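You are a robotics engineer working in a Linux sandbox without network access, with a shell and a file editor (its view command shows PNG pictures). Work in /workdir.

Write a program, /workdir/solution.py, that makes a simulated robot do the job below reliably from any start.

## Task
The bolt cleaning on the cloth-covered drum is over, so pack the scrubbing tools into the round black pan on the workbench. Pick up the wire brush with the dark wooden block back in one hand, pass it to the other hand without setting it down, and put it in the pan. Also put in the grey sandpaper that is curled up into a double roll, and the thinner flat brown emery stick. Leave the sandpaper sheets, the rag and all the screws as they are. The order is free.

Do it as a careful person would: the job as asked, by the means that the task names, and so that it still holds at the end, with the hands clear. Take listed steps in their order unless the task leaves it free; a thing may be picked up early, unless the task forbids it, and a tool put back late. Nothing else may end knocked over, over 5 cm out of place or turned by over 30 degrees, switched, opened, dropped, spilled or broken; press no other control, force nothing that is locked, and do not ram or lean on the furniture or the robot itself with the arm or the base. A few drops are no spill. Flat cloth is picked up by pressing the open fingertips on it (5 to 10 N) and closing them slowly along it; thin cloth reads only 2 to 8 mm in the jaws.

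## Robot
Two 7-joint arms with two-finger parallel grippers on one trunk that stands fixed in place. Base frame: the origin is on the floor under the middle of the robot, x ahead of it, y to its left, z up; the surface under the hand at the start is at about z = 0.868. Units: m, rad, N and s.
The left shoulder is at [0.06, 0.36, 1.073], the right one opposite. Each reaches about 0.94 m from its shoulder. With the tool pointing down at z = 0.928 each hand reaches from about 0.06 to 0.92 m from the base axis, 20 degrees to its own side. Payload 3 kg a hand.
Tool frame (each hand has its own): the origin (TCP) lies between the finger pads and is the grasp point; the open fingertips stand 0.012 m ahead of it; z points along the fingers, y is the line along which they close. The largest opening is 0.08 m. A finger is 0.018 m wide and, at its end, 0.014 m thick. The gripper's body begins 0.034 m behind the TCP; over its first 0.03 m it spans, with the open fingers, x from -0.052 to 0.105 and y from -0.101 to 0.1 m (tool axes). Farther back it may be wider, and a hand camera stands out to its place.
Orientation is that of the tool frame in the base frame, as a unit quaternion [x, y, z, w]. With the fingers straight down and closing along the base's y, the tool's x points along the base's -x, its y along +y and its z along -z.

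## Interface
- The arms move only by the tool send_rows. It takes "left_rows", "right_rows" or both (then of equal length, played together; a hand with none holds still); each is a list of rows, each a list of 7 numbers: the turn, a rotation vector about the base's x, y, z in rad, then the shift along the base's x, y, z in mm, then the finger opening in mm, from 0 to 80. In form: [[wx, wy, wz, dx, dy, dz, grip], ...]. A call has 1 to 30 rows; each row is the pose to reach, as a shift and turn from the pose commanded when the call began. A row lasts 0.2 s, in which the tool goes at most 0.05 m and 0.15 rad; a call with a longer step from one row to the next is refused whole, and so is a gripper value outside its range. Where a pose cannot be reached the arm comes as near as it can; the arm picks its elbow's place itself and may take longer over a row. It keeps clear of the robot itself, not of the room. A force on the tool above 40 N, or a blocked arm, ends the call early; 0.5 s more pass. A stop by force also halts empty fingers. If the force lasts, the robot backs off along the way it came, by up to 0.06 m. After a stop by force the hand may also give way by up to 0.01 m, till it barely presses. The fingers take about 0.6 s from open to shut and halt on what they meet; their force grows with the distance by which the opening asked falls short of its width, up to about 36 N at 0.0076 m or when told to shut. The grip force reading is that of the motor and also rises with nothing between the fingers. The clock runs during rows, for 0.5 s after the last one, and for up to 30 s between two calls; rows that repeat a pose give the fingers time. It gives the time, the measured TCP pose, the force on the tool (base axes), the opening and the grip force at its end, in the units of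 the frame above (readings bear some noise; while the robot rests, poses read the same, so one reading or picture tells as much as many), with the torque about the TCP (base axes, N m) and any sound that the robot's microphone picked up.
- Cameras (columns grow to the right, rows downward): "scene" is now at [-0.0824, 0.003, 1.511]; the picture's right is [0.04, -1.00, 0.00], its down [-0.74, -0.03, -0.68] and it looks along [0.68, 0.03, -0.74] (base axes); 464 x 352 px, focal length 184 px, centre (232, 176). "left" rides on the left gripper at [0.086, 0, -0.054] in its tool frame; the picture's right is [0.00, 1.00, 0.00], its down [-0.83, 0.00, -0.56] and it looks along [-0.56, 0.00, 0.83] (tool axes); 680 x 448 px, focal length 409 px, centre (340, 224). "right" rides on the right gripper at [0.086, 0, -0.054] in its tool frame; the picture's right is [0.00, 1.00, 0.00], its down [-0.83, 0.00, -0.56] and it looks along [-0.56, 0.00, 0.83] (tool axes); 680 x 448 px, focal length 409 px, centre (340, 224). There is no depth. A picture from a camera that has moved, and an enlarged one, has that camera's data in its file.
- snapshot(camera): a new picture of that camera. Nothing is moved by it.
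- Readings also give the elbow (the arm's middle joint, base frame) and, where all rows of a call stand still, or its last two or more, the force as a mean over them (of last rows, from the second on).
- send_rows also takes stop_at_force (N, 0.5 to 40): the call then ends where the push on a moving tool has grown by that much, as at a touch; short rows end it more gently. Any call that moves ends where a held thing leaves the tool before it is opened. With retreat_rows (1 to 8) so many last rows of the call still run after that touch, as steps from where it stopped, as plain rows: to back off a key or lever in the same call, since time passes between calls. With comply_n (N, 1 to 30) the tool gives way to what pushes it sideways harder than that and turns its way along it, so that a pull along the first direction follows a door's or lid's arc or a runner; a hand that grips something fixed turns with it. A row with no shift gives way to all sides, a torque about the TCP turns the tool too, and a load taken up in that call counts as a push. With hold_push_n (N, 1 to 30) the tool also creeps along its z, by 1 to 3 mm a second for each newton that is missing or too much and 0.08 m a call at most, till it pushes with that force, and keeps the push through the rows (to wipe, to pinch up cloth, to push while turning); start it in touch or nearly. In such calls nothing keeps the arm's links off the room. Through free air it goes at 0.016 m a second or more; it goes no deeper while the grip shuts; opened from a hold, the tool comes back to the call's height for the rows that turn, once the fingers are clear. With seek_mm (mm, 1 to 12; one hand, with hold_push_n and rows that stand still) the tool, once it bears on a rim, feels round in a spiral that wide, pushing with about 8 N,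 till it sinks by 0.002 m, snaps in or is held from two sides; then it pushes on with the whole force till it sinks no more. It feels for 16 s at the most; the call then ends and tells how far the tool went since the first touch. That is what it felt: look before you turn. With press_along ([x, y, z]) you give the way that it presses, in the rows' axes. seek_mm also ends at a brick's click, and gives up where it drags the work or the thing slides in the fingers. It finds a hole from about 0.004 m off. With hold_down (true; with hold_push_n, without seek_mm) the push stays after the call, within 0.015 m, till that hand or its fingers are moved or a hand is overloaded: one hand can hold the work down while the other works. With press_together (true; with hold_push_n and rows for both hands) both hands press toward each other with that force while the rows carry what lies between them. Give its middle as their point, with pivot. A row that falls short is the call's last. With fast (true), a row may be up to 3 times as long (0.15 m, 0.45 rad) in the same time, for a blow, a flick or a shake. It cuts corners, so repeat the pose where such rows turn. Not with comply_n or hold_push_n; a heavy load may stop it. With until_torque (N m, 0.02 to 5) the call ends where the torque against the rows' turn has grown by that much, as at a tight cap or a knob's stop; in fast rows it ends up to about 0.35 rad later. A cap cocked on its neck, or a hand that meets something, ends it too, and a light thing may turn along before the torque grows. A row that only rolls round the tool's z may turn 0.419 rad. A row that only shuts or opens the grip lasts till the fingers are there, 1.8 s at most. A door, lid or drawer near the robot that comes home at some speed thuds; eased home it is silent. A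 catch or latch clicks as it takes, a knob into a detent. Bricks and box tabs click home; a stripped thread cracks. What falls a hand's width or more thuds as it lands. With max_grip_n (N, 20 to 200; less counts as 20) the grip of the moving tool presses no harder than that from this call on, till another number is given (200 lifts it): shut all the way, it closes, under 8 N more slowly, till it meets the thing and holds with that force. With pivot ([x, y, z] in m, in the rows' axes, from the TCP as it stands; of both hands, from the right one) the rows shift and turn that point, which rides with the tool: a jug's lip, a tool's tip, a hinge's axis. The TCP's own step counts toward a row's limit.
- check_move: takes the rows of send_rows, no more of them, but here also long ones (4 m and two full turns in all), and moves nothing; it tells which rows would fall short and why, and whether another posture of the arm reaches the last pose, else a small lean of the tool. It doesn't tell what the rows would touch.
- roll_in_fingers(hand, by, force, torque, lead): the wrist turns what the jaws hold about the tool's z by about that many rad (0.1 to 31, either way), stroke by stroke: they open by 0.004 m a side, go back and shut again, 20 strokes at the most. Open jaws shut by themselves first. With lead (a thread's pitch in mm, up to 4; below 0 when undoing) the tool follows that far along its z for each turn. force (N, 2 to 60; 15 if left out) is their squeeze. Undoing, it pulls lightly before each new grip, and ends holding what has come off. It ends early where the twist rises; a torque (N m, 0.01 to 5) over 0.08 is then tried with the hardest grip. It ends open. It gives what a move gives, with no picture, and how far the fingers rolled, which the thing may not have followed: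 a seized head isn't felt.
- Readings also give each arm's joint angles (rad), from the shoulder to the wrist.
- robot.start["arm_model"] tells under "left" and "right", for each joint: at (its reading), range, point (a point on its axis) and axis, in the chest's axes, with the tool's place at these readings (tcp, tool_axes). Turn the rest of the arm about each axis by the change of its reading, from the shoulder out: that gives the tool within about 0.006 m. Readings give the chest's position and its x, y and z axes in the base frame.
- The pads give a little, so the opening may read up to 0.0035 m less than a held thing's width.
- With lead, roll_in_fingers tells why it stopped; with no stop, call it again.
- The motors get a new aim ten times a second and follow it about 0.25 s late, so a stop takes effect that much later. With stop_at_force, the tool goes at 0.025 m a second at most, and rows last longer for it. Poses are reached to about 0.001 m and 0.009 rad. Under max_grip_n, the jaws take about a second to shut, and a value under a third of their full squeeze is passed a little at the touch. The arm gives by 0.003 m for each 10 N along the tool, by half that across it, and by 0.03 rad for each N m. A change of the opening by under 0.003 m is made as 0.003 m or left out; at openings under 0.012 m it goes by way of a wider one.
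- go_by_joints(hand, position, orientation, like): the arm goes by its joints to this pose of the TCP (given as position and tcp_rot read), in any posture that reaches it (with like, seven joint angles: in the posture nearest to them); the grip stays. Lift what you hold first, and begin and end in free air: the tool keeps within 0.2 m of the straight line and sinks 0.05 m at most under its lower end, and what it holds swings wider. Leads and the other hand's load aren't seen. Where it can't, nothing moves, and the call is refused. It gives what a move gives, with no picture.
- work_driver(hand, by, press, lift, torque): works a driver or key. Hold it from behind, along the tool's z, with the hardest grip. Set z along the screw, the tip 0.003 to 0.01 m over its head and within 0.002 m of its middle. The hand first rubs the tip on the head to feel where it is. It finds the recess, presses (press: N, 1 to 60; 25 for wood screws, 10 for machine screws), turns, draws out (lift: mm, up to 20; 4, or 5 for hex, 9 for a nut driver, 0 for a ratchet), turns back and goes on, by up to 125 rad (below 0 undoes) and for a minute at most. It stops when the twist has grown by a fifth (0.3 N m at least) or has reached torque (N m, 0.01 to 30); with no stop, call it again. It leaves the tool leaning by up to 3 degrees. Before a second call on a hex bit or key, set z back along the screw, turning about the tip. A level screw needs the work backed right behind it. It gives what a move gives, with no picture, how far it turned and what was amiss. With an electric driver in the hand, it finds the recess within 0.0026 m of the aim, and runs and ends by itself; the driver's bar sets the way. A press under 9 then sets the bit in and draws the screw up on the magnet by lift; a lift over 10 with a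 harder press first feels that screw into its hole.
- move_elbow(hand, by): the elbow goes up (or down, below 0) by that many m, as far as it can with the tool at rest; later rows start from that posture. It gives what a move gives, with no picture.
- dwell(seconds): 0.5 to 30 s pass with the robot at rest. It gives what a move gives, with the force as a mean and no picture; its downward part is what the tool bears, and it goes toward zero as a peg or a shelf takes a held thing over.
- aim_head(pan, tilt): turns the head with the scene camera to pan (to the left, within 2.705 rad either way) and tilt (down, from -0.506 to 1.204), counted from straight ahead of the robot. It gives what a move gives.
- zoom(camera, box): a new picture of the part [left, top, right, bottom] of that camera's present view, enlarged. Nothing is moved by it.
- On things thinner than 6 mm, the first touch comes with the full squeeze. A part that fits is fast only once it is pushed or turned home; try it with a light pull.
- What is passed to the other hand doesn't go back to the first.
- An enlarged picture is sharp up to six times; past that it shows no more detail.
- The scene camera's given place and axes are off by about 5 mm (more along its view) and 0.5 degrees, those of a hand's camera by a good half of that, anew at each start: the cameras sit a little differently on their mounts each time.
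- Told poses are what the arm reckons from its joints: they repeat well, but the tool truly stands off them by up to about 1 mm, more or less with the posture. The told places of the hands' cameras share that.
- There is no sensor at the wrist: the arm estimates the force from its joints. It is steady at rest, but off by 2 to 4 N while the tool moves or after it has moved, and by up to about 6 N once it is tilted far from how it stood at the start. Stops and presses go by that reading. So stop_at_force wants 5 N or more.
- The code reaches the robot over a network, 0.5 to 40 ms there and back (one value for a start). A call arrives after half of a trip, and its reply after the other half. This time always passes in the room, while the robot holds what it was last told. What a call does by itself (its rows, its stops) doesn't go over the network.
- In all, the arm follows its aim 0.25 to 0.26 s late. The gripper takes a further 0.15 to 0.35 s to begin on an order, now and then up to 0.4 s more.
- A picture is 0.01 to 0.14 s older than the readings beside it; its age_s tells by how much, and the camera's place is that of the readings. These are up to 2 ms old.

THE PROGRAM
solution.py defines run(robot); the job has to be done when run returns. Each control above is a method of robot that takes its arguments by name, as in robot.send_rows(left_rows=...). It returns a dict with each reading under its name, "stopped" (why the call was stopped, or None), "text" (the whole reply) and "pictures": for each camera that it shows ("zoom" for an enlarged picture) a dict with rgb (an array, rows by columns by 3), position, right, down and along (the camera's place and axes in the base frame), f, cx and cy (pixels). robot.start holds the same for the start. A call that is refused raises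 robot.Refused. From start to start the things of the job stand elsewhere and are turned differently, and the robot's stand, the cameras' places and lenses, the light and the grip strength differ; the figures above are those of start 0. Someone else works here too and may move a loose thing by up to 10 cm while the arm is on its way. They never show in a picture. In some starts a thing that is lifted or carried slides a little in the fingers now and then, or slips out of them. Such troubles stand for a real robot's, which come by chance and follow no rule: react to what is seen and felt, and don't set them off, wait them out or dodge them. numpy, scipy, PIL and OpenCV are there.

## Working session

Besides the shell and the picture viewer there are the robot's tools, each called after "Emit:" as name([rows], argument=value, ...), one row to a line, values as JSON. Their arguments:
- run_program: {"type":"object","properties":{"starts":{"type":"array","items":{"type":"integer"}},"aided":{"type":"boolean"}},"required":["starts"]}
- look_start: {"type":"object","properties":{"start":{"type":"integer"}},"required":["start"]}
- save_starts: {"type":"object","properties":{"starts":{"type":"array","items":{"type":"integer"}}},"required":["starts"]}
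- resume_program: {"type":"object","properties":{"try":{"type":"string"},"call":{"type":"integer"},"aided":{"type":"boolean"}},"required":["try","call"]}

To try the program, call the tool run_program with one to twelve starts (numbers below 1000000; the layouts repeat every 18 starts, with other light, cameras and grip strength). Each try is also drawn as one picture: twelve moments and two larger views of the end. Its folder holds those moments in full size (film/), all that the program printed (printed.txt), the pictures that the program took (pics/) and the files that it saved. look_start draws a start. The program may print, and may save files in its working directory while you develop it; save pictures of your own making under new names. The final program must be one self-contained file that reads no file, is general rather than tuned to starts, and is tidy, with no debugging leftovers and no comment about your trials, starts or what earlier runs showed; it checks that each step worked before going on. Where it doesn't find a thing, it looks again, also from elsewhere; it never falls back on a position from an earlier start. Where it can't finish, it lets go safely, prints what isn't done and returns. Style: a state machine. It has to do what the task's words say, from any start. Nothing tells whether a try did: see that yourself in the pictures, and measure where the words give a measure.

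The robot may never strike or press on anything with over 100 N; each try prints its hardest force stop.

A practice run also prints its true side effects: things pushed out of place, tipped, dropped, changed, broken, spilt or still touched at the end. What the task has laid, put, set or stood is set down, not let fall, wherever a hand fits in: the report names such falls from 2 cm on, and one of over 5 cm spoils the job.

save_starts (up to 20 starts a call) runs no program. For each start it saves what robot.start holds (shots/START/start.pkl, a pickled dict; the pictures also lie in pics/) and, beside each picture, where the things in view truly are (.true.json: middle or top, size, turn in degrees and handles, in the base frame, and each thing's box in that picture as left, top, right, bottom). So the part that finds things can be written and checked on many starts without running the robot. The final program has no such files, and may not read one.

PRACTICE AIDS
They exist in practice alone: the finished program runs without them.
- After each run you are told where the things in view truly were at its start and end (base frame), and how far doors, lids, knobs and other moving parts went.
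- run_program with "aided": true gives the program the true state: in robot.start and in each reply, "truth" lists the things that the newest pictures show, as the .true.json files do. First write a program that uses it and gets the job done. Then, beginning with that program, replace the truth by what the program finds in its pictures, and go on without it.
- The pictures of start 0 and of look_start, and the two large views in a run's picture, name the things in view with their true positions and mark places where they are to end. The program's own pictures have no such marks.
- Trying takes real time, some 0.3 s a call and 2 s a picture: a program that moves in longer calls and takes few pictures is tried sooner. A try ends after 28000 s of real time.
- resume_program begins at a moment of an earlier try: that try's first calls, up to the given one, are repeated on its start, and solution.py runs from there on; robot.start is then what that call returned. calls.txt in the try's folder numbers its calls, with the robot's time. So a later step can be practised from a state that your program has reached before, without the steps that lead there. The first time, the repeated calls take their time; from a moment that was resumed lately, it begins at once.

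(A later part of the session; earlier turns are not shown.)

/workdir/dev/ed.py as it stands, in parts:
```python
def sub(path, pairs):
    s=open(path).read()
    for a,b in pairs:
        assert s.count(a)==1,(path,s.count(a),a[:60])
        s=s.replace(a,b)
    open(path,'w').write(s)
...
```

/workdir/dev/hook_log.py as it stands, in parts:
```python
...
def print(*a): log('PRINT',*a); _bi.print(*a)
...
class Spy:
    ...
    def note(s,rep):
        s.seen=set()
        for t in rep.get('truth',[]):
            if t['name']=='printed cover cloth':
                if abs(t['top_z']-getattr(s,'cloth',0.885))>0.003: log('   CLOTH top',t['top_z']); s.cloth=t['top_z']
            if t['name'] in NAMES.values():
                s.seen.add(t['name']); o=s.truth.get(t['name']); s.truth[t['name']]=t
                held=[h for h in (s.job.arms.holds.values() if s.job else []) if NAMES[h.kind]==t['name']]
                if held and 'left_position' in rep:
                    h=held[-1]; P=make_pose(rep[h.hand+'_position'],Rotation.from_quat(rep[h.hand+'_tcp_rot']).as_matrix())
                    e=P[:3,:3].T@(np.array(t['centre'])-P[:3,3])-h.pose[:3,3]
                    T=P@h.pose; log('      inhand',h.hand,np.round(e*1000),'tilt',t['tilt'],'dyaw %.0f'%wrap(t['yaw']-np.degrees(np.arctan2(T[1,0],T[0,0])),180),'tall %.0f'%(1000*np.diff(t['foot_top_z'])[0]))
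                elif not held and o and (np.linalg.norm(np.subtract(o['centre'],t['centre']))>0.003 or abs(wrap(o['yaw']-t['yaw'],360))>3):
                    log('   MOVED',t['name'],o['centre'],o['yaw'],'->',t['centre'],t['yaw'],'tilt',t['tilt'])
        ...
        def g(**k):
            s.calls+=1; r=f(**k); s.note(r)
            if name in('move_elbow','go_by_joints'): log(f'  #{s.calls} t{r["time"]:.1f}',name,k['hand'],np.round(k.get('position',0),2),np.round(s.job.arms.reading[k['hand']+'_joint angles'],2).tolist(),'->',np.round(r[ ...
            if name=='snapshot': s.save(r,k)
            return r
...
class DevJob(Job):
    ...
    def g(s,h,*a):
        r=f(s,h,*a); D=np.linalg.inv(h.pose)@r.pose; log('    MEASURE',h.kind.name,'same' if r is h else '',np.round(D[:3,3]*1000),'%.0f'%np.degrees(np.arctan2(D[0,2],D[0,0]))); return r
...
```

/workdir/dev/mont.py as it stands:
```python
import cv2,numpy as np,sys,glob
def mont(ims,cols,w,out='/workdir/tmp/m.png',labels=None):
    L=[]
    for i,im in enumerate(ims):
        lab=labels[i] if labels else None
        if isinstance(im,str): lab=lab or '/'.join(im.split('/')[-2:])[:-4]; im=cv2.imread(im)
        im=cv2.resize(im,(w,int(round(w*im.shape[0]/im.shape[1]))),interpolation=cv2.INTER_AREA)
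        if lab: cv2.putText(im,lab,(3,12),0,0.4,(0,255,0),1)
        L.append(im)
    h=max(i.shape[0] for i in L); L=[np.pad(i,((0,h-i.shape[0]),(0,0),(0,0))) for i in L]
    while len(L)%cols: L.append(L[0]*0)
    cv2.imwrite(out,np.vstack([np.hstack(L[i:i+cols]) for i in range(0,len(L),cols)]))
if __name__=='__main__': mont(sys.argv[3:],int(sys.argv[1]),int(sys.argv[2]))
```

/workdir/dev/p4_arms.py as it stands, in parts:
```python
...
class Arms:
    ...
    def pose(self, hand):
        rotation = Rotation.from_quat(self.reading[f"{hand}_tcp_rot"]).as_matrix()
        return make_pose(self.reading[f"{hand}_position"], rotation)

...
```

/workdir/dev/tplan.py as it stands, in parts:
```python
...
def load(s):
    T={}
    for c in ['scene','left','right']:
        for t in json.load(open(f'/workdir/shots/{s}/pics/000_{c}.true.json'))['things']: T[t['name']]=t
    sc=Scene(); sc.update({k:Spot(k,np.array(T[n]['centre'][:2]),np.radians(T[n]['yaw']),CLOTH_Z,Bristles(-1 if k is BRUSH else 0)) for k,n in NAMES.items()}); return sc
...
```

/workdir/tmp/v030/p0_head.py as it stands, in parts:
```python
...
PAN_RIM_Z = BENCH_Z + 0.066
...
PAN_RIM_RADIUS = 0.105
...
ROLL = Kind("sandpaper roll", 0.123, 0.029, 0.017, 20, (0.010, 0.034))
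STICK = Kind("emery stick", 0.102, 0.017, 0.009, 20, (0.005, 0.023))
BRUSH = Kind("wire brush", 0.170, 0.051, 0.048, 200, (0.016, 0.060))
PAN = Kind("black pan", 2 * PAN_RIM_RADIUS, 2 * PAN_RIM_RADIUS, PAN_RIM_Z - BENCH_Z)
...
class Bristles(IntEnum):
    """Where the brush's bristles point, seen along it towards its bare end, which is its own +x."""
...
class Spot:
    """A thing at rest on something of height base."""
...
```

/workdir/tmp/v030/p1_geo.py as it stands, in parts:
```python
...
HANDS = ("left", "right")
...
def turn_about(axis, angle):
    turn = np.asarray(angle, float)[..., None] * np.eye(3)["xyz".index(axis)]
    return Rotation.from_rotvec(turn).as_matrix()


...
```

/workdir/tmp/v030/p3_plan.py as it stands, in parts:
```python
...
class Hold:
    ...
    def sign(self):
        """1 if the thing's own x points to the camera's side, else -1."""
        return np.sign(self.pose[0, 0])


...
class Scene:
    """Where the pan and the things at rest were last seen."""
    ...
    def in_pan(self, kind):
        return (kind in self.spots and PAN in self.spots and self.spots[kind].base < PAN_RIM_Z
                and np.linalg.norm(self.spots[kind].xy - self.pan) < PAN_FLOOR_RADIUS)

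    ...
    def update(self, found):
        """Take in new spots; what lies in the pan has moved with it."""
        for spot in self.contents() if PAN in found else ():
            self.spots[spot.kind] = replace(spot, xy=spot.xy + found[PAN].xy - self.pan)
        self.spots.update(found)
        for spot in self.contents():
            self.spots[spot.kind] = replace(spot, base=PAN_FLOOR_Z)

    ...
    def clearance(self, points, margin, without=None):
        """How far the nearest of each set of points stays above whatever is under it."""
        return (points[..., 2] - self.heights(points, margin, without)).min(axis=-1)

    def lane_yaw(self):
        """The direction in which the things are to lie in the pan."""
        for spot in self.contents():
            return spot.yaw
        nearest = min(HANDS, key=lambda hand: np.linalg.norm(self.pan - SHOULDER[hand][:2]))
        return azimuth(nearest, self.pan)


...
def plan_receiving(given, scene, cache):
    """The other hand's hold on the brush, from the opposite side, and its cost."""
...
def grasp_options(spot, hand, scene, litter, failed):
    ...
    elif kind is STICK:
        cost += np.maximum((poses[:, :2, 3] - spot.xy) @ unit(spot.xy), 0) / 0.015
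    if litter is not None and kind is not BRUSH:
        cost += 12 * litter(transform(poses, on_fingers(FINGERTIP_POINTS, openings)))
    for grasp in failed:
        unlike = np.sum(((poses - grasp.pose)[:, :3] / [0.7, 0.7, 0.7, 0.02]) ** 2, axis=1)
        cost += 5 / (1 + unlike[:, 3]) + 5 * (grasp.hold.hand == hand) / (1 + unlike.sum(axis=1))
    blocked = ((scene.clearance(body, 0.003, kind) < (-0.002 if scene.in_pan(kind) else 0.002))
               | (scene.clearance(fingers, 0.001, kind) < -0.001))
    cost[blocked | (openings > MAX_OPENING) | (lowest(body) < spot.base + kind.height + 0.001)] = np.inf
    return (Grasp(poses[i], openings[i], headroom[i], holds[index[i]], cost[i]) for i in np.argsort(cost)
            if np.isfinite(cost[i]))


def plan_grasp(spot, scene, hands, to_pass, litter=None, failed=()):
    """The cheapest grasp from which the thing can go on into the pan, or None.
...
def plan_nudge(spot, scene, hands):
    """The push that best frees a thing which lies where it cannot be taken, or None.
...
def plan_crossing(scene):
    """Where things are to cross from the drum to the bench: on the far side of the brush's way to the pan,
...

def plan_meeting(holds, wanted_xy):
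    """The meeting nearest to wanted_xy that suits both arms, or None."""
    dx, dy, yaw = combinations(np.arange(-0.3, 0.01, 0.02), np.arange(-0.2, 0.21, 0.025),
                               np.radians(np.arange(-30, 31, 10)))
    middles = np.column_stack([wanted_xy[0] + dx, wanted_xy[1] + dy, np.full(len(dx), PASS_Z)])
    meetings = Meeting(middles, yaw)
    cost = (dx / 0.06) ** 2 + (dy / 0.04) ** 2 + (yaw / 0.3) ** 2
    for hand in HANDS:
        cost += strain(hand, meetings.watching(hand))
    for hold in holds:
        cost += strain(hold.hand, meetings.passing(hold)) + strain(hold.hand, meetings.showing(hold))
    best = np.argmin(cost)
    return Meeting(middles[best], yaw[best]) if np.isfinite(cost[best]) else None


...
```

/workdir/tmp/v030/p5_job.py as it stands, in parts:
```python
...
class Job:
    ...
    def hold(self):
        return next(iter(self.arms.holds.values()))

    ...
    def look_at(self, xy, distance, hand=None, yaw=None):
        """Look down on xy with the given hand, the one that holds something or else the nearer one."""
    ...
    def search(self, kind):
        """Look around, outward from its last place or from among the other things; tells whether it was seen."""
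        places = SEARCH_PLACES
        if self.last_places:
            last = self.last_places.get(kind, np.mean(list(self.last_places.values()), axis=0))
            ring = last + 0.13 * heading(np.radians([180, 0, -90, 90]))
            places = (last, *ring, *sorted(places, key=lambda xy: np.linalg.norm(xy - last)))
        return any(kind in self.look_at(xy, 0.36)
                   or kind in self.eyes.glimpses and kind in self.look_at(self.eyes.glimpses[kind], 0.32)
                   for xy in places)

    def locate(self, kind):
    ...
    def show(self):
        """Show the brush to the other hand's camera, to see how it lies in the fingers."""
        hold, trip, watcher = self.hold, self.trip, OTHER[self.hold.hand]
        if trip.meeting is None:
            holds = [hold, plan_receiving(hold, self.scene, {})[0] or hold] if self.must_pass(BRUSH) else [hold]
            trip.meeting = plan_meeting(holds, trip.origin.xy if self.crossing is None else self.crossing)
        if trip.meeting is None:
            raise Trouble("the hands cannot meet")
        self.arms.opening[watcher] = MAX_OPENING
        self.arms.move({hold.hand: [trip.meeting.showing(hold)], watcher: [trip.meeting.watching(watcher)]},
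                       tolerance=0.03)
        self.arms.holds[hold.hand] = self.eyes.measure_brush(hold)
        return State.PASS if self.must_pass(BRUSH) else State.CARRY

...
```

View /workdir/runs/032_start365/film.png

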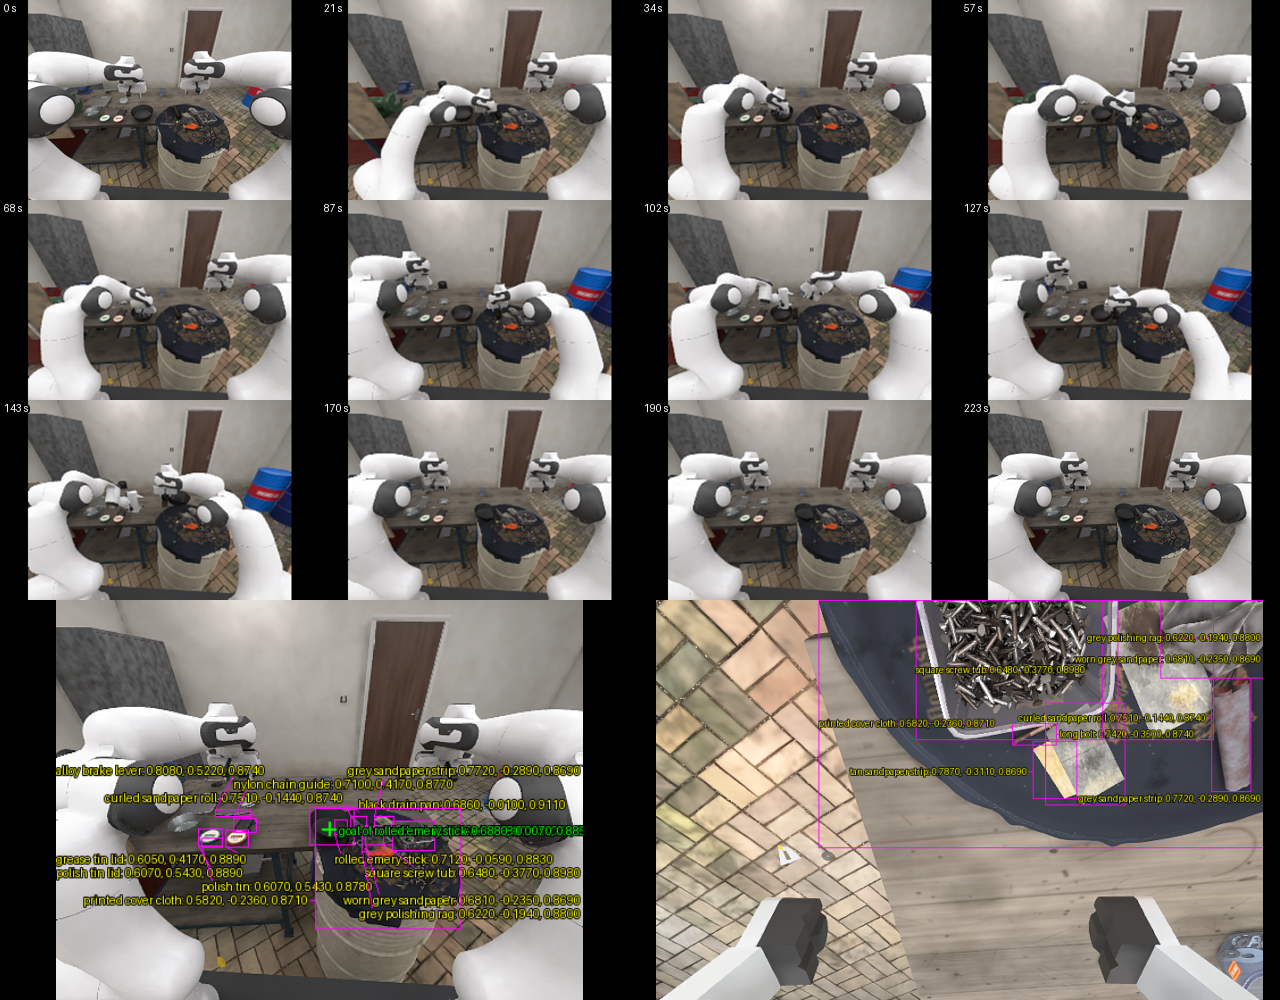

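```bash
cd /workdir && n=$(grep -n INJECT runs/032_start359/log.txt | cut -d: -f1); sed -n "$((n-28)),$((n+14))p" runs/032_start359/log.txt | cut -c1-200; ls runs/032_start359/*.png | tr '\n' ' '
```

```text
  #73 t125.7 l n18 [0.4671, 0.0044, 1.0631] q [0.4, -0.2, 0.2, 2.6, 2.6, 1.0, -1.2] F [0.3, 2.6, 1.1] gap 0.0799 0.0 
  #73 t125.7 r n18 [0.5927, -0.1422, 1.0756] q [0.8, 0.1, -0.4, 2.0, 0.0, 1.1, -0.2] F [-0.9, 0.4, -0.4] gap 0.0511 23.2 
      inhand right [-2.  0. -0.] tilt 90 dyaw 0 tall 49
  #74 PIC v23_SHOW_l
    MEASURE wire brush  [ 3. -0. -2.] -1
STATE PASS wire brush
  #75 t129.2 l n13 [0.5856, -0.0196, 1.0626] q [0.3, 0.2, 0.1, 2.2, 2.1, 1.1, -1.0] F [-1.0, 0.8, -1.1] gap 0.0799 0.0 
  #75 t129.2 r n13 [0.5978, -0.1571, 1.0633] q [0.3, 0.6, -0.3, 1.7, 1.3, 2.1, -0.8] F [2.2, -0.2, -4.5] gap 0.0511 23.1 
      inhand right [ 0. -0. -1.] tilt 0 dyaw 1 tall 51
  #76 t130.1 l n2 [0.5992, -0.0675, 1.0631] q [0.4, 0.3, 0.2, 2.1, 2.1, 1.0, -1.0] F [-0.6, 1.5, -1.4] gap 0.0799 0.0 
      inhand right [-0. -0. -1.] tilt 0 dyaw 1 tall 51
  #77 t132.8 l n11 [0.6119, -0.1167, 1.0632] q [0.4, 0.4, 0.2, 1.9, 2.2, 0.9, -1.0] F [0.8, 2.3, -0.1] gap 0.0799 0.0 
      inhand right [ 0. -0. -1.] tilt 0 dyaw 1 tall 52
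  #78 t134.6 l n1 [0.6119, -0.1168, 1.063] q [0.4, 0.4, 0.2, 1.9, 2.2, 0.9, -1.0] F [0.4, 2.5, -0.1] gap 0.0511 23.4 
  #79 t135.5 l n2 [0.6119, -0.1168, 1.063] q [0.4, 0.4, 0.2, 1.9, 2.2, 0.9, -1.0] F [0.4, 2.5, -0.1] gap 0.0511 23.1 
  #80 t136.7 r n1 [0.5976, -0.1568, 1.0633] q [0.3, 0.6, -0.3, 1.7, 1.3, 2.1, -0.8] F [1.2, 0.2, -2.7] gap 0.0799 0.2 
      inhand left [-1. -0.  1.] tilt 0 dyaw 1 tall 51
  #81 t138.8 r n8 [0.6576, -0.3227, 1.063] q [-0.0, 0.9, -0.4, 1.2, 1.3, 2.4, -0.7] F [1.4, -0.9, -2.0] gap 0.0799 0.1 
      inhand left [-0. -0.  1.] tilt 0 dyaw 1 tall 51
STATE SHOW wire brush
  #82 t142.2 l n14 [0.618, -0.1269, 1.0767] q [0.7, 0.8, -0.1, 0.9, 0.3, 1.6, 1.1] F [-1.3, 0.1, -1.4] gap 0.0511 23.0 
  #82 t142.2 r n14 [0.6581, -0.3235, 1.0629] q [-0.1, 0.9, -0.4, 1.2, 1.3, 2.4, -0.7] F [1.0, 0.1, -2.5] gap 0.0799 0.1 
      inhand left [-0. -0.  2.] tilt 90 dyaw 0 tall 51
  #83 PIC v24_SHOW_r
    MEASURE wire brush  [ 0. -0. -1.] -1
STATE CARRY wire brush
      inhand left [ 0. -0.  1.] tilt 90 dyaw 0 tall 49
  #84 t144.8 go_by_joints right [ 0.68 -0.56  1.16] [-0.05, 0.86, -0.35, 1.22, 1.31, 2.38, -0.7] -> [-0.3, 0.3, -0.01, 1.45, 0.01, 1.4, -0.32] None []
INJECT drop wire brush CARRY at [-0.129 -0.098  0.181]
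  #85 t147.8 l n11 [0.6728, -0.0832, 1.0493] q [0.6, 0.7, -0.1, 1.0, 0.2, 1.4, -0.2] F [0.8, 0.0, -2.5] gap 0.0511 23.0 
      inhand left [0. 0. 1.] tilt 83 dyaw 0 tall 101
  #86 t148.9 l n2 [0.6719, -0.0828, 1.0494] q [0.6, 0.7, -0.1, 1.0, 0.2, 1.4, -0.2] F [0.6, -0.6, -1.3] gap 0.063 0.1 
      TEXT ['heard: thud, thud']
      inhand left [-197.  232.  951.] tilt 155 dyaw -27 tall 119
  #87 t151.8 l n8 [0.6718, -0.0828, 1.0493] q [0.6, 0.7, -0.1, 1.0, 0.2, 1.4, -0.2] F [0.7, -0.6, -1.4] gap 0.0 17.8 
      inhand left [-235.  231.  991.] tilt 180 dyaw -20 tall 51
PRINT carry: the wire brush left the left hand
STATE RECOVER wire brush
  #88 t153.2 l n1 [0.6718, -0.0828, 1.0493] q [0.6, 0.7, -0.1, 1.0, 0.2, 1.4, -0.2] F [0.7, -0.6, -1.4] gap 0.0648 0.0 
STATE CHOOSE wire brush
  #89 t155.8 go_by_joints left [0.68 0.38 1.16] [0.63, 0.74, -0.06, 1.03, 0.17, 1.37, -0.19] -> [-0.01, 0.19, -0.02, 1.6, 0.0, 1.35, -0.03] None []
  #90 t158.5 r n11 [0.6467, -0.0827, 1.1429] q [0.2, 0.5, 0.3, 1.2, -0.0, 1.7, 0.5] F [-0.3, -1.3, 0.5] gap 0.0799 0.0 
  #91 PIC v25_CHOOSE_r
runs/032_start359/film.png runs/032_start359/v01_SURVEY_l.png runs/032_start359/v02_SURVEY_r.png runs/032_start359/v03_SURVEY_r.png runs/032_start359/v04_SURVEY_r.png runs/032_start359/v05_SURVEY_r.png runs/032_start359/v06_SURVEY_r.png runs/032_start359/v07_SURVEY_l.png runs/032_start359/v08_SURVEY_r.png runs/032_start359/v09_SURVEY_r.png runs/032_start359/v10_SURVEY_r.png runs/032_start359/v11_APPROACH_r.png runs/032_start359/v12_APPROACH_r.png runs/032_start359/v13_LIFT_r.png runs/032_start359/v14_CARRY_r.png runs/032_start359/v15_INSPECT_r.png runs/032_start359/v16_APPROACH_r.png runs/032_start359/v17_APPROACH_r.png runs/032_start359/v18_LIFT_r.png runs/032_start359/v19_CARRY_r.png runs/032_start359/v20_INSPECT_r.png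 runs/032_start359/v21_APPROACH_r.png runs/032_start359/v22_APPROACH_r.png runs/032_start359/v23_SHOW_l.png runs/032_start359/v24_SHOW_r.png runs/032_start359/v25_CHOOSE_r.png runs/032_start359/v26_CHOOSE_r.png runs/032_start359/v27_CHOOSE_r.png runs/032_start359/v28_CHOOSE_r.png runs/032_start359/v29_CHOOSE_l.png runs/032_start359/v30_CHOOSE_r.png runs/032_start359/v31_CHOOSE_r.png runs/032_start359/v32_CHOOSE_l.png runs/032_start359/v33_CHOOSE_r.png runs/032_start359/v34_CHOOSE_l.png runs/032_start359/v35_CHOOSE_r.png runs/032_start359/v36_CHOOSE_r.png runs/032_start359/v37_CHOOSE_r.png runs/032_start359/v38_CHOOSE_l.png runs/032_start359/v39_CHOOSE_l.png runs/032_start359/v40_CHOOSE_r.png runs/032_start359/v41_CHOOSE_r.png 
```

```bash
cd /workdir && head -50 runs/032_start359/log.txt | cut -c1-160; R=runs/032_start359; python dev/mont.py 3 450 $R/v01*.png $R/v02*.png $R/v03*.png $R/v04*.png $R/v10*.png $R/v25*.png
```

```text
STATE SURVEY None
  #0 PIC v01_SURVEY_l
      match black pan [0.796 0.015] b 0  0.96 1.00 -> True
      match emery stick [ 0.809 -0.224] b 0  0.93 1.00 -> True
      match wire brush [ 0.82  -0.327] b -1  0.53 0.39 -> False
    SEE black pan [0.7962 0.015 ] yaw 0 b 0 err [-5.  1.]
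    SEE emery stick [ 0.8092 -0.2237] yaw 177 b 0 err [-3.  0.]
  #0 PIC v02_SURVEY_r
      match black pan [0.795 0.009] b 0  0.73 0.43 -> True
      match black pan [0.795 0.009] b 0  0.73 0.43 -> True
      match emery stick [ 0.81  -0.224] b 0  0.97 1.00 -> True
      match sandpaper roll [ 0.525 -0.375] b 0  0.84 0.66 -> False
      match wire brush [ 0.82  -0.334] b -1  0.50 1.00 -> False
    SEE black pan [0.7951 0.0088] yaw 0 b 0 err [-6. -5.]
    SEE emery stick [ 0.8097 -0.2241] yaw 178 b 0 err [-2. -0.]
  #1 t3.9 go_by_joints left [0.68 0.38 1.16] [0.4, -0.11, 0.11, 1.85, 0.01, 1.4, 0.5] -> [-0.03, 0.19, -0.01, 1.6, 0.01, 1.36, -0.04] None []
  #2 t6.3 r n9 [0.7367, -0.1236, 1.1357] q [0.2, 0.7, 0.2, 0.9, -0.1, 1.7, 0.1] F [-1.8, 0.9, 0.8] gap 0.0799 0.0 
  #3 PIC v03_SURVEY_r
      match black pan [0.799 0.013] b 0  0.93 0.89 -> True
      match black pan [0.799 0.013] b 0  0.92 0.89 -> True
      match emery stick [ 0.811 -0.225] b 0  0.98 1.00 -> True
      match wire brush [ 0.826 -0.333] b -1  0.82 0.80 -> False
    SEE black pan [0.7989 0.0127] yaw 0 b 0 err [-2. -1.]
    SEE emery stick [ 0.8109 -0.2249] yaw 177 b 0 err [-1. -1.]
  #4 t8.1 r n2 [0.6472, -0.1149, 1.143] q [0.2, 0.4, 0.2, 1.2, -0.1, 1.7, 0.2] F [-0.6, -0.2, -0.2] gap 0.0799 0.1 
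  #5 PIC v04_SURVEY_r
      match black pan [0.798 0.012] b 0  0.98 0.52 -> True
      match black pan [0.798 0.012] b 0  0.98 0.52 -> True
      match emery stick [ 0.811 -0.224] b 0  0.98 0.84 -> False
      match wire brush [ 0.828 -0.332] b -1  0.78 0.84 -> False
    SEE black pan [0.7981 0.0122] yaw 0 b 0 err [-3. -2.]
  #6 t10.6 r n4 [0.7827, -0.1477, 1.0954] q [0.2, 0.5, 0.2, 1.4, -0.1, 1.0, 0.1] F [-0.9, -0.1, 0.2] gap 0.0799 0.0 
  #7 PIC v05_SURVEY_r
      match black pan [0.799 0.011] b 0  0.87 0.56 -> True
      match black pan [0.799 0.012] b 0  0.87 0.55 -> True
      match emery stick [ 0.814 -0.224] b 0  0.97 0.61 -> False
      match wire brush [ 0.833 -0.334] b -1  0.61 0.29 -> False
      match wire brush [ 0.822 -0.323] b -1  0.60 0.28 -> False
      match wire brush [ 0.822 -0.327] b 2  0.45 0.31 -> False
    SEE black pan [0.7995 0.0113] yaw 0 b 0 err [-2. -3.]
  #8 t12.5 r n3 [0.737, -0.2552, 1.1371] q [0.1, 0.5, 0.1, 1.2, -0.1, 1.5, -0.1] F [-1.2, -0.5, 1.5] gap 0.0799 0.1 
  #9 PIC v06_SURVEY_r
      match black pan [0.799 0.009] b 0  0.81 0.42 -> True
      match black pan [0.799 0.009] b 0  0.80 0.42 -> True
      match emery stick [ 0.81  -0.225] b 0  0.98 1.00 -> True
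      match wire brush [ 0.826 -0.334] b -1  0.67 1.00 -> True
    SEE black pan [0.7989 0.0089] yaw 0 b 0 err [-2. -5.]
    SEE wire brush [ 0.8255 -0.3341] yaw 4 b -1 err [-0. -0.]
    SEE emery stick [ 0.8099 -0.2248] yaw 177 b 0 err [-2. -1.]
  #10 t15.8 go_by_joints right [ 0.68 -0.56  1.16] [0.06, 0.5, 0.14, 1.18, -0.07, 1.55, -0.08] -> [-0.28, 0.3, -0.04, 1.45, 0.01, 1.39, -0.32] None []
```

View /workdir/tmp/m.png

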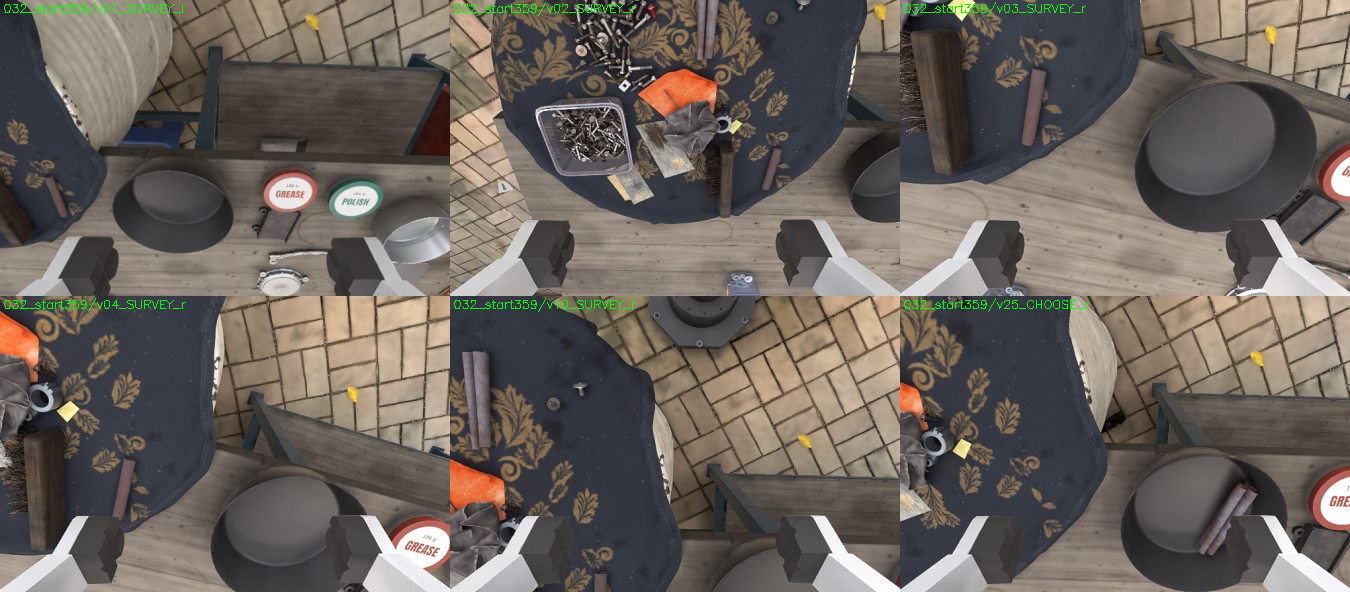

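```bash
cd /workdir && cat dev/tplan.py; ls shots | tr '\n' ' '; ls shots/1 shots/1/pics; python - <<'E'
import json
t=json.load(open('/workdir/shots/17/pics/000_scene.true.json'))
t=t if isinstance(t,list) else t.get('things',t)
for x in t:
    if any(k in x['name'] for k in('drum','bench','cloth','pan','tin')) and 'screw' not in x['name']: print(x)
E
```

```text
import json,time,sys
exec(''.join(open(f'/workdir/dev/{n}.py').read() for n in ('p0_head','p1_geo','p3_plan')))
NAMES={ROLL:'curled sandpaper roll',STICK:'rolled emery stick',BRUSH:'wire brush',PAN:'black drain pan'}
def load(s):
    T={}
    for c in ['scene','left','right']:
        for t in json.load(open(f'/workdir/shots/{s}/pics/000_{c}.true.json'))['things']: T[t['name']]=t
    sc=Scene(); sc.update({k:Spot(k,np.array(T[n]['centre'][:2]),np.radians(T[n]['yaw']),CLOTH_Z,Bristles(-1 if k is BRUSH else 0)) for k,n in NAMES.items()}); return sc
def sim(sc,order=KINDS):
    out=[];tot=0
    for k in order:
        g=plan_grasp(sc.spots[k],sc,HANDS,k is BRUSH)
        if g is None: out.append(f'{k.name[:5]} NONE'); continue
        h=g.hold; rel=np.linalg.inv(sc.spots[k].pose)@g.pose
        skew=np.degrees(wrap(np.arctan2(rel[1,1],rel[0,1])-np.pi/2,np.pi))
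        s=f'{h.hand[0]} a{h.sign*h.along*1000:+.0f} p{np.degrees(h.pitch):.0f} sk{skew:.0f} l{np.degrees(np.arcsin(g.pose[2,1])):.0f}'.replace('-0','0')
        if k is BRUSH: h,_=plan_receiving(h,sc,{})
        del sc.spots[k]
        pl=plan_placing(h,sc,g.pose if k is not BRUSH else make_pose([0.6,0,1],tool_rotation(0.))); T=pl.pose@h.pose
        s+=f' turn{turning_cost(h.hand,g.pose,pl.pose)*1.5:.1f} fall{(T[2,3]-PAN_FLOOR_Z-k.height/2)*1000:.0f} c{g.cost:.0f}'; tot+=g.cost
        sc.spots[k]=Spot(k,T[:2,3],np.arctan2(T[1,0],T[0,0]),PAN_FLOOR_Z,h.bristles)
        out.append(s)
    return tot,' | '.join(out)
if __name__=='__main__':
    for s in range(18):
        t=time.time(); a=sim(load(s),(STICK,ROLL,BRUSH)); t=time.time()-t; print(s,a[1],'%.0f vs %.0f'%(a[0],sim(load(s),(ROLL,STICK,BRUSH))[0]),f'{t:.1f}s')
0 1 10 11 12 13 14 15 16 17 2 200 201 202 203 204 205 206 207 208 209 210 211 212 213 214 215 216 217 218 219 220 221 222 223 224 225 226 227 228 229 230 231 232 233 234 235 236 237 238 239 3 4 5 6 7 8 9 shots/1:
pics
start.pkl

shots/1/pics:
000_left.json
000_left.png
000_left.true.json
000_right.json
000_right.png
000_right.true.json
000_scene.json
000_scene.png
000_scene.true.json
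{'name': 'black drain pan', 'centre': [0.801, 0.014, 0.901], 'size': [0.21, 0.205, 0.066], 'yaw': 88.0, 'tilt': 0, 'foot_top_z': [0.868, 0.934], 'box': [185, 135, 230, 168]}
```

```bash
cd /workdir && cat > dev/tedge.py <<'E'
import sys; sys.path.insert(0,'/workdir/dev')
from tplan import *
img=np.full((700,900,3),255,np.uint8)
def px(p): return (int(450-p[1]*900+100),int(450-p[0]*900))
cv2.circle(img,px((0,0)),int(0.29*900),(0,0,0)); 
for s in range(18):
    T={}
    for c in ['scene','left','right']:
        for t in json.load(open(f'/workdir/shots/{s}/pics/000_{c}.true.json'))['things']: T[t['name']]=t
    c=np.array(T['printed cover cloth']['centre'][:2]); yaw=np.radians(T['polish tin']['yaw']-90) if 'polish tin' in T else np.radians(T['wire brush']['yaw']-6)
    L=lambda p:(np.asarray(p)[:2]-c)@turn_about('z',yaw)[:2,:2]
    sc=load(s); cr=plan_crossing(sc); g=plan_grasp(sc.spots[BRUSH],sc,HANDS,True); b=sc.spots.pop(BRUSH)
    m=plan_meeting([g.hold,plan_receiving(g.hold,sc,{})[0]],cr,*([sc.pan] if plan_meeting.__code__.co_argcount>2 else []))
    print(s,'yaw %.0f'%np.degrees(yaw),g.hold.hand,'cross',L(cr).round(2),'meet',L(m.middle).round(2),m.middle.round(2),'%.0f'%np.degrees(m.yaw),'pan',L(sc.pan).round(2))
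    col=tuple(int(v) for v in np.random.default_rng(s).integers(0,200,3))
    cv2.polylines(img,[np.array([px(L(p)) for p in (m.middle,cr,sc.pan)])],False,col,2); cv2.putText(img,str(s),px(L(m.middle)),0,0.5,col,1)
    cv2.line(img,px(L(sc.spots[ROLL].xy)),px(L(cr)),col,1)
cv2.line(img,px((0.02,0.29)),px((0.02,0.8)),(0,0,0))
cv2.imwrite('/workdir/tmp/m.png',img)
E
python dev/tedge.py
```

```text
0 yaw -4 right cross [0.22 0.18] meet [0.14 0.17] [ 0.69 -0.02  1.06] 0 pan [0.21 0.37]Traceback (most recent call last):
  File "/workdir/dev/tedge.py", line 10, in <module>
    c=np.array(T['printed cover cloth']['centre'][:2]); yaw=np.radians(T['polish tin']['yaw']-90) if 'polish tin' in T else np.radians(T['wire brush']['yaw']-6)
               ~^^^^^^^^^^^^^^^^^^^^^^^
KeyError: 'printed cover cloth'
```

View /workdir/tmp/m.png

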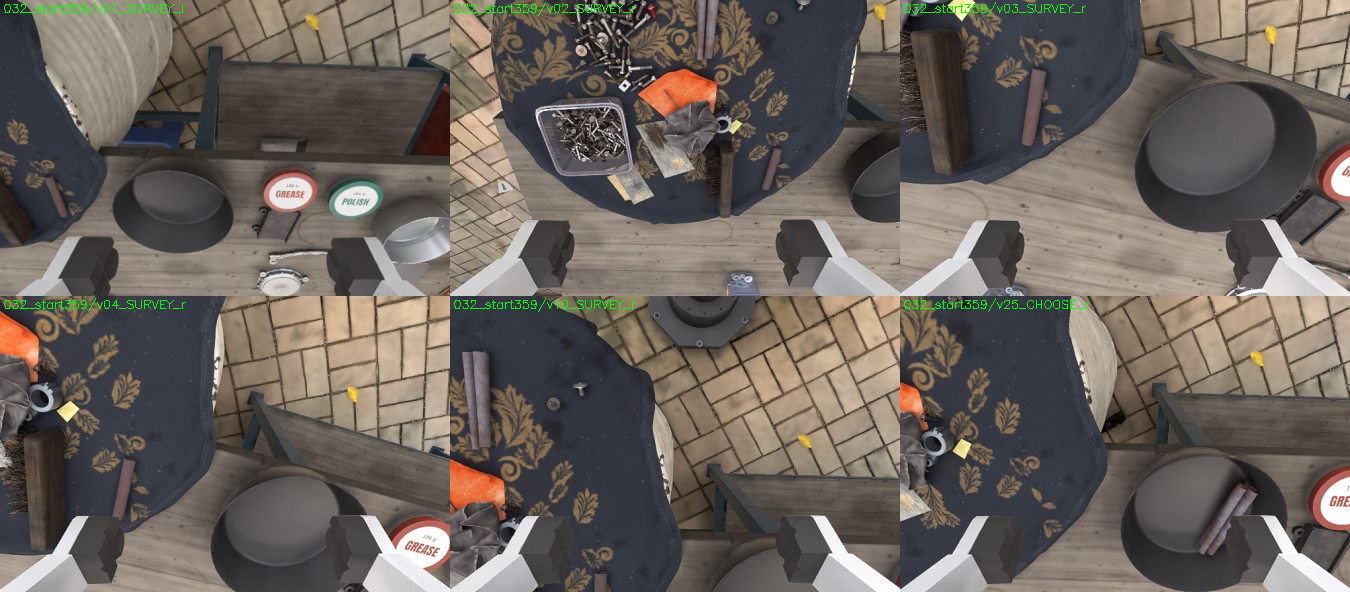

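```bash
cd /workdir && python - <<'E'
s=open('dev/tedge.py').read()
a=s.index("    c=np.array(T["); b=s.index("    L=lambda")
s=s[:a]+"    yaw=np.radians(T['wire brush']['yaw']-6); c=np.array(T['wire brush']['centre'][:2])+turn_about('z',yaw)[:2,:2]@[-0.155,-0.092]\n"+s[b:]
open('dev/tedge.py','w').write(s)
E
python dev/tedge.py
```

```text
0 yaw -4 right cross [0.22 0.18] meet [0.14 0.17] [ 0.69 -0.02  1.06] 0 pan [0.21 0.37]
1 yaw 0 right cross [0.24 0.2 ] meet [0.06 0.28] [ 0.64 -0.06  1.06] 20 pan [0.26 0.45]
2 yaw 1 right cross [0.19 0.23] meet [0.19 0.23] [ 0.7  -0.01  1.06] 0 pan [0.11 0.46]
3 yaw 42 right cross [0.23 0.2 ] meet [0.17 0.28] [0.76 0.08 1.06] 0 pan [0.23 0.43]
4 yaw -1 right cross [0.23 0.18] meet [0.15 0.2 ] [ 0.67 -0.1   1.06] 0 pan [0.24 0.39]
5 yaw 6 right cross [0.2  0.21] meet [0.14 0.22] [ 0.7  -0.    1.06] 0 pan [0.14 0.43]
6 yaw 5 right cross [0.25 0.18] meet [0.1  0.24] [ 0.64 -0.06  1.06] 10 pan [0.3 0.4]
7 yaw -4 right cross [0.23 0.19] meet [0.14 0.21] [0.7  0.   1.06] 0 pan [0.22 0.4 ]
8 yaw -4 right cross [0.23 0.19] meet [0.04 0.26] [ 0.58 -0.17  1.06] 30 pan [0.22 0.41]
9 yaw -4 right cross [0.23 0.18] meet [0.03 0.24] [ 0.61 -0.09  1.06] 10 pan [0.23 0.38]
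10 yaw -1 right cross [0.21 0.21] meet [0.15 0.23] [ 0.69 -0.06  1.06] 0 pan [0.17 0.43]
11 yaw 5 right cross [0.22 0.2 ] meet [0.09 0.23] [ 0.68 -0.05  1.06] 0 pan [0.21 0.41]
12 yaw -1 right cross [0.24 0.18] meet [0.02 0.22] [ 0.62 -0.1   1.06] 30 pan [0.28 0.39]
13 yaw -2 right cross [0.23 0.2 ] meet [0.17 0.22] [ 0.68 -0.08  1.06] 0 pan [0.23 0.43]
14 yaw -3 right cross [0.24 0.19] meet [0.17 0.21] [ 0.67 -0.09  1.06] 0 pan [0.25 0.4 ]
15 yaw 4 right cross [0.23 0.18] meet [0.13 0.16] [ 0.71 -0.02  1.06] 0 pan [0.24 0.39]
16 yaw -1 right cross [0.22 0.19] meet [0.02 0.26] [ 0.63 -0.08  1.06] 10 pan [0.2 0.4]
17 yaw -2 right cross [0.19 0.22] meet [-0.07  0.28] [ 0.61 -0.13  1.06] 30 pan [0.12 0.44]
```

```bash
cd /workdir && cat dev/ed.py && python - <<'E'
import sys; sys.path.insert(0,'/workdir/dev')
from ed import *
sub('p3_plan','''def plan_meeting(holds, wanted_xy):
    """The meeting nearest to wanted_xy that suits both arms, or None."""
''','''def plan_meeting(holds, wanted_xy, pan_xy):
    """The meeting nearest to wanted_xy that suits both arms, or None.
    The nearer to the robot it has to be, the farther it is from the pan, so that it stays over the drum."""
''')
sub('p3_plan','''    cost = (dx / 0.06) ** 2 + (dy / 0.04) ** 2 + (yaw / 0.3) ** 2
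''','''    slant = 0.35 * np.sign(pan_xy[1] - wanted_xy[1])
    cost = (dx / 0.06) ** 2 + ((dy - slant * dx) / 0.03) ** 2 + (yaw / 0.3) ** 2
''')
E
python dev/tedge.py
```

```text
def sub(path, pairs):
    s=open(path).read()
    for a,b in pairs:
        assert s.count(a)==1,(path,s.count(a),a[:60])
        s=s.replace(a,b)
    open(path,'w').write(s)
def between(path,a,b,new):
    s=open(path).read(); i=s.index(a); j=s.index(b,i) if b else len(s)
    open(path,'w').write(s[:i]+new+s[j:])
0 yaw -4 right cross [0.22 0.18] meet [0.14 0.17] [ 0.69 -0.02  1.06] 0 pan [0.21 0.37]
1 yaw 0 right cross [0.24 0.2 ] meet [0.06 0.28] [ 0.64 -0.06  1.06] 20 pan [0.26 0.45]
2 yaw 1 right cross [0.19 0.23] meet [0.19 0.23] [ 0.7  -0.01  1.06] 0 pan [0.11 0.46]
3 yaw 42 right cross [0.23 0.2 ] meet [0.17 0.28] [0.76 0.08 1.06] 0 pan [0.23 0.43]
4 yaw -1 right cross [0.23 0.18] meet [0.15 0.2 ] [ 0.67 -0.1   1.06] 0 pan [0.24 0.39]
5 yaw 6 right cross [0.2  0.21] meet [0.14 0.22] [ 0.7  -0.    1.06] 0 pan [0.14 0.43]
6 yaw 5 right cross [0.25 0.18] meet [0.1  0.24] [ 0.64 -0.06  1.06] 10 pan [0.3 0.4]
7 yaw -4 right cross [0.23 0.19] meet [0.14 0.21] [0.7  0.   1.06] 0 pan [0.22 0.4 ]
8 yaw -4 right cross [0.23 0.19] meet [0.04 0.26] [ 0.58 -0.17  1.06] 30 pan [0.22 0.41]
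9 yaw -4 right cross [0.23 0.18] meet [0.03 0.24] [ 0.61 -0.09  1.06] 10 pan [0.23 0.38]
10 yaw -1 right cross [0.21 0.21] meet [0.15 0.23] [ 0.69 -0.06  1.06] 0 pan [0.17 0.43]
11 yaw 5 right cross [0.22 0.2 ] meet [0.09 0.23] [ 0.68 -0.05  1.06] 0 pan [0.21 0.41]
12 yaw -1 right cross [0.24 0.18] meet [0.02 0.22] [ 0.62 -0.1   1.06] 30 pan [0.28 0.39]
13 yaw -2 right cross [0.23 0.2 ] meet [0.17 0.22] [ 0.68 -0.08  1.06] 0 pan [0.23 0.43]
14 yaw -3 right cross [0.24 0.19] meet [0.17 0.21] [ 0.67 -0.09  1.06] 0 pan [0.25 0.4 ]
15 yaw 4 right cross [0.23 0.18] meet [0.13 0.16] [ 0.71 -0.02  1.06] 0 pan [0.24 0.39]
16 yaw -1 right cross [0.22 0.19] meet [0.02 0.26] [ 0.63 -0.08  1.06] 10 pan [0.2 0.4]
17 yaw -2 right cross [0.19 0.22] meet [-0.07  0.28] [ 0.61 -0.13  1.06] 30 pan [0.12 0.44]Traceback (most recent call last):
  File "<stdin>", line 3, in <module>
TypeError: sub() takes 2 positional arguments but 3 were given
```

```bash
cd /workdir && python - <<'E'
import sys; sys.path.insert(0,'/workdir/dev')
from ed import *
sub('dev/p3_plan.py',[('''def plan_meeting(holds, wanted_xy):
    """The meeting nearest to wanted_xy that suits both arms, or None."""
''','''def plan_meeting(holds, wanted_xy, pan_xy):
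    """The meeting nearest to wanted_xy that suits both arms, or None.
    The nearer to the robot it has to be, the farther it is from the pan, so that it stays over the drum."""
'''),('''    cost = (dx / 0.06) ** 2 + (dy / 0.04) ** 2 + (yaw / 0.3) ** 2
''','''    slant = 0.35 * np.sign(pan_xy[1] - wanted_xy[1])
    cost = (dx / 0.06) ** 2 + ((dy - slant * dx) / 0.03) ** 2 + (yaw / 0.3) ** 2
''')])
E
python dev/tedge.py
```

```text
0 yaw -4 right cross [0.22 0.18] meet [0.14 0.17] [ 0.69 -0.02  1.06] 0 pan [0.21 0.37]
1 yaw 0 right cross [0.24 0.2 ] meet [0.02 0.18] [ 0.6  -0.16  1.06] 30 pan [0.26 0.45]
2 yaw 1 right cross [0.19 0.23] meet [0.19 0.23] [ 0.7  -0.01  1.06] 0 pan [0.11 0.46]
3 yaw 42 right cross [0.23 0.2 ] meet [0.12 0.26] [0.74 0.03 1.06] 0 pan [0.23 0.43]
4 yaw -1 right cross [0.23 0.18] meet [0.13 0.18] [ 0.65 -0.12  1.06] 0 pan [0.24 0.39]
5 yaw 6 right cross [0.2  0.21] meet [0.14 0.22] [ 0.7  -0.    1.06] 0 pan [0.14 0.43]
6 yaw 5 right cross [0.25 0.18] meet [0.07 0.17] [ 0.62 -0.14  1.06] 20 pan [0.3 0.4]
7 yaw -4 right cross [0.23 0.19] meet [0.13 0.16] [ 0.68 -0.05  1.06] 0 pan [0.22 0.4 ]
8 yaw -4 right cross [0.23 0.19] meet [0.01 0.2 ] [ 0.54 -0.22  1.06] 30 pan [0.22 0.41]
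9 yaw -4 right cross [0.23 0.18] meet [-0.01  0.14] [ 0.57 -0.19  1.06] 30 pan [0.23 0.38]
10 yaw -1 right cross [0.21 0.21] meet [0.13 0.21] [ 0.67 -0.09  1.06] 0 pan [0.17 0.43]
11 yaw 5 right cross [0.22 0.2 ] meet [0.06 0.18] [ 0.66 -0.1   1.06] 0 pan [0.21 0.41]
12 yaw -1 right cross [0.24 0.18] meet [-0.04  0.15] [ 0.56 -0.17  1.06] 30 pan [0.28 0.39]
13 yaw -2 right cross [0.23 0.2 ] meet [0.15 0.2 ] [ 0.66 -0.11  1.06] 0 pan [0.23 0.43]
14 yaw -3 right cross [0.24 0.19] meet [0.16 0.18] [ 0.65 -0.12  1.06] 0 pan [0.25 0.4 ]
15 yaw 4 right cross [0.23 0.18] meet [0.13 0.16] [ 0.71 -0.02  1.06] 0 pan [0.24 0.39]
16 yaw -1 right cross [0.22 0.19] meet [0.   0.19] [ 0.61 -0.15  1.06] 30 pan [0.2 0.4]
17 yaw -2 right cross [0.19 0.22] meet [-0.11  0.23] [ 0.57 -0.18  1.06] 30 pan [0.12 0.44]
```

```bash
cd /workdir && python - <<'E'
import sys; sys.path.insert(0,'/workdir/dev')
from ed import *
sub('dev/p3_plan.py',[('''    def lane_yaw(self):
''','''    def beyond_wall(self, points, kind):
        """For each set of points, whether the pan's wall stands between one of them and the thing."""
        inside = np.linalg.norm(points[..., :2] - self.pan, axis=-1) < PAN_RIM_RADIUS
        return ((inside != self.in_pan(kind)) & (points[..., 2] < PAN_RIM_Z)).any(axis=-1)

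    def lane_yaw(self):
'''),('''               | (scene.clearance(fingers, 0.001, kind) < -0.001))
''','''               | (scene.clearance(fingers, 0.001, kind) < -0.001) | scene.beyond_wall(fingers, kind))
''')])
sub('dev/p5_job.py',[('''            trip.meeting = plan_meeting(holds, trip.origin.xy if self.crossing is None else self.crossing)
''','''            wanted_xy = trip.origin.xy if self.crossing is None else self.crossing
            trip.meeting = plan_meeting(holds, wanted_xy, self.scene.pan)
'''),('''        return any(kind in self.look_at(xy, 0.36)
                   or kind in self.eyes.glimpses and kind in self.look_at(self.eyes.glimpses[kind], 0.32)
                   for xy in places)
''','''        return self.follow_glimpse(kind) or any(kind in self.look_at(xy, 0.36) or self.follow_glimpse(kind)
                                                for xy in places)

    def follow_glimpse(self, kind):
        """Look straight at a doubtful sighting in the last view; tells whether the thing is there."""
        return kind in self.eyes.glimpses and kind in self.look_at(self.eyes.glimpses[kind], 0.32)
''')])
E
cat > /tmp/t.py <<'E'
import sys; sys.path.insert(0,'/workdir/dev')
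from tplan import *
sc=Scene(); sc.update({PAN:Spot(PAN,np.array([0.677,0.21]),0.)})
sc.update({ROLL:Spot(ROLL,np.array([0.664,0.17]),np.radians(166)),STICK:Spot(STICK,np.array([0.686,0.258]),np.radians(165)),BRUSH:Spot(BRUSH,np.array([0.719,0.085]),np.radians(3),bristles=Bristles.UP)})
g=plan_grasp(sc.spots[BRUSH],sc,HANDS,True); print(g and (g.hold.hand,g.pose.round(3),g.hold.along,g.cost))
print(plan_nudge(sc.spots[BRUSH],sc,HANDS))
E
python /tmp/t.py; for m in so ro bo; do python dev/tmc.py $m 60 | tail -2; done; dev/mkdrop.sh "[('b','rows',4,85)]"
```

```text
None
Nudge(hand='left', pose=array([[-5.23359562e-02,  9.98629535e-01,  6.40930613e-18,
         6.15142528e-01],
       [ 9.98629535e-01,  5.23359562e-02, -1.22296846e-16,
         7.95570606e-02],
       [-1.22464680e-16,  0.00000000e+00, -1.00000000e+00,
         9.04000000e-01],
       [ 0.00000000e+00,  0.00000000e+00,  0.00000000e+00,
         1.00000000e+00]]), opening=np.float64(0.002), shift=array([0.06590955, 0.00345417]), cost=np.float64(-5.561565219049562))
17 [0.8  0.01] [ 0.15 -0.01] yaw 136 0 (114,98) nobrush (114,98) 1.9s
so ok 0.7166666666666667 pushes [42 16  2] median cost 9.871109588716548
0 [0.78 0.18] [ 0.15 -0.01] yaw 136 0 (114,98) nobrush (114,98) 0.8s
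ro ok 0.6666666666666666 pushes [39 19  2] median cost 14.225972651985881
12 [0.88 0.06] [ 0.11 -0.15] yaw 114 -2 (185,40) 0.0s
bo ok 0.6666666666666666 pushes [58  1  1] median cost 5.257522782665112
```

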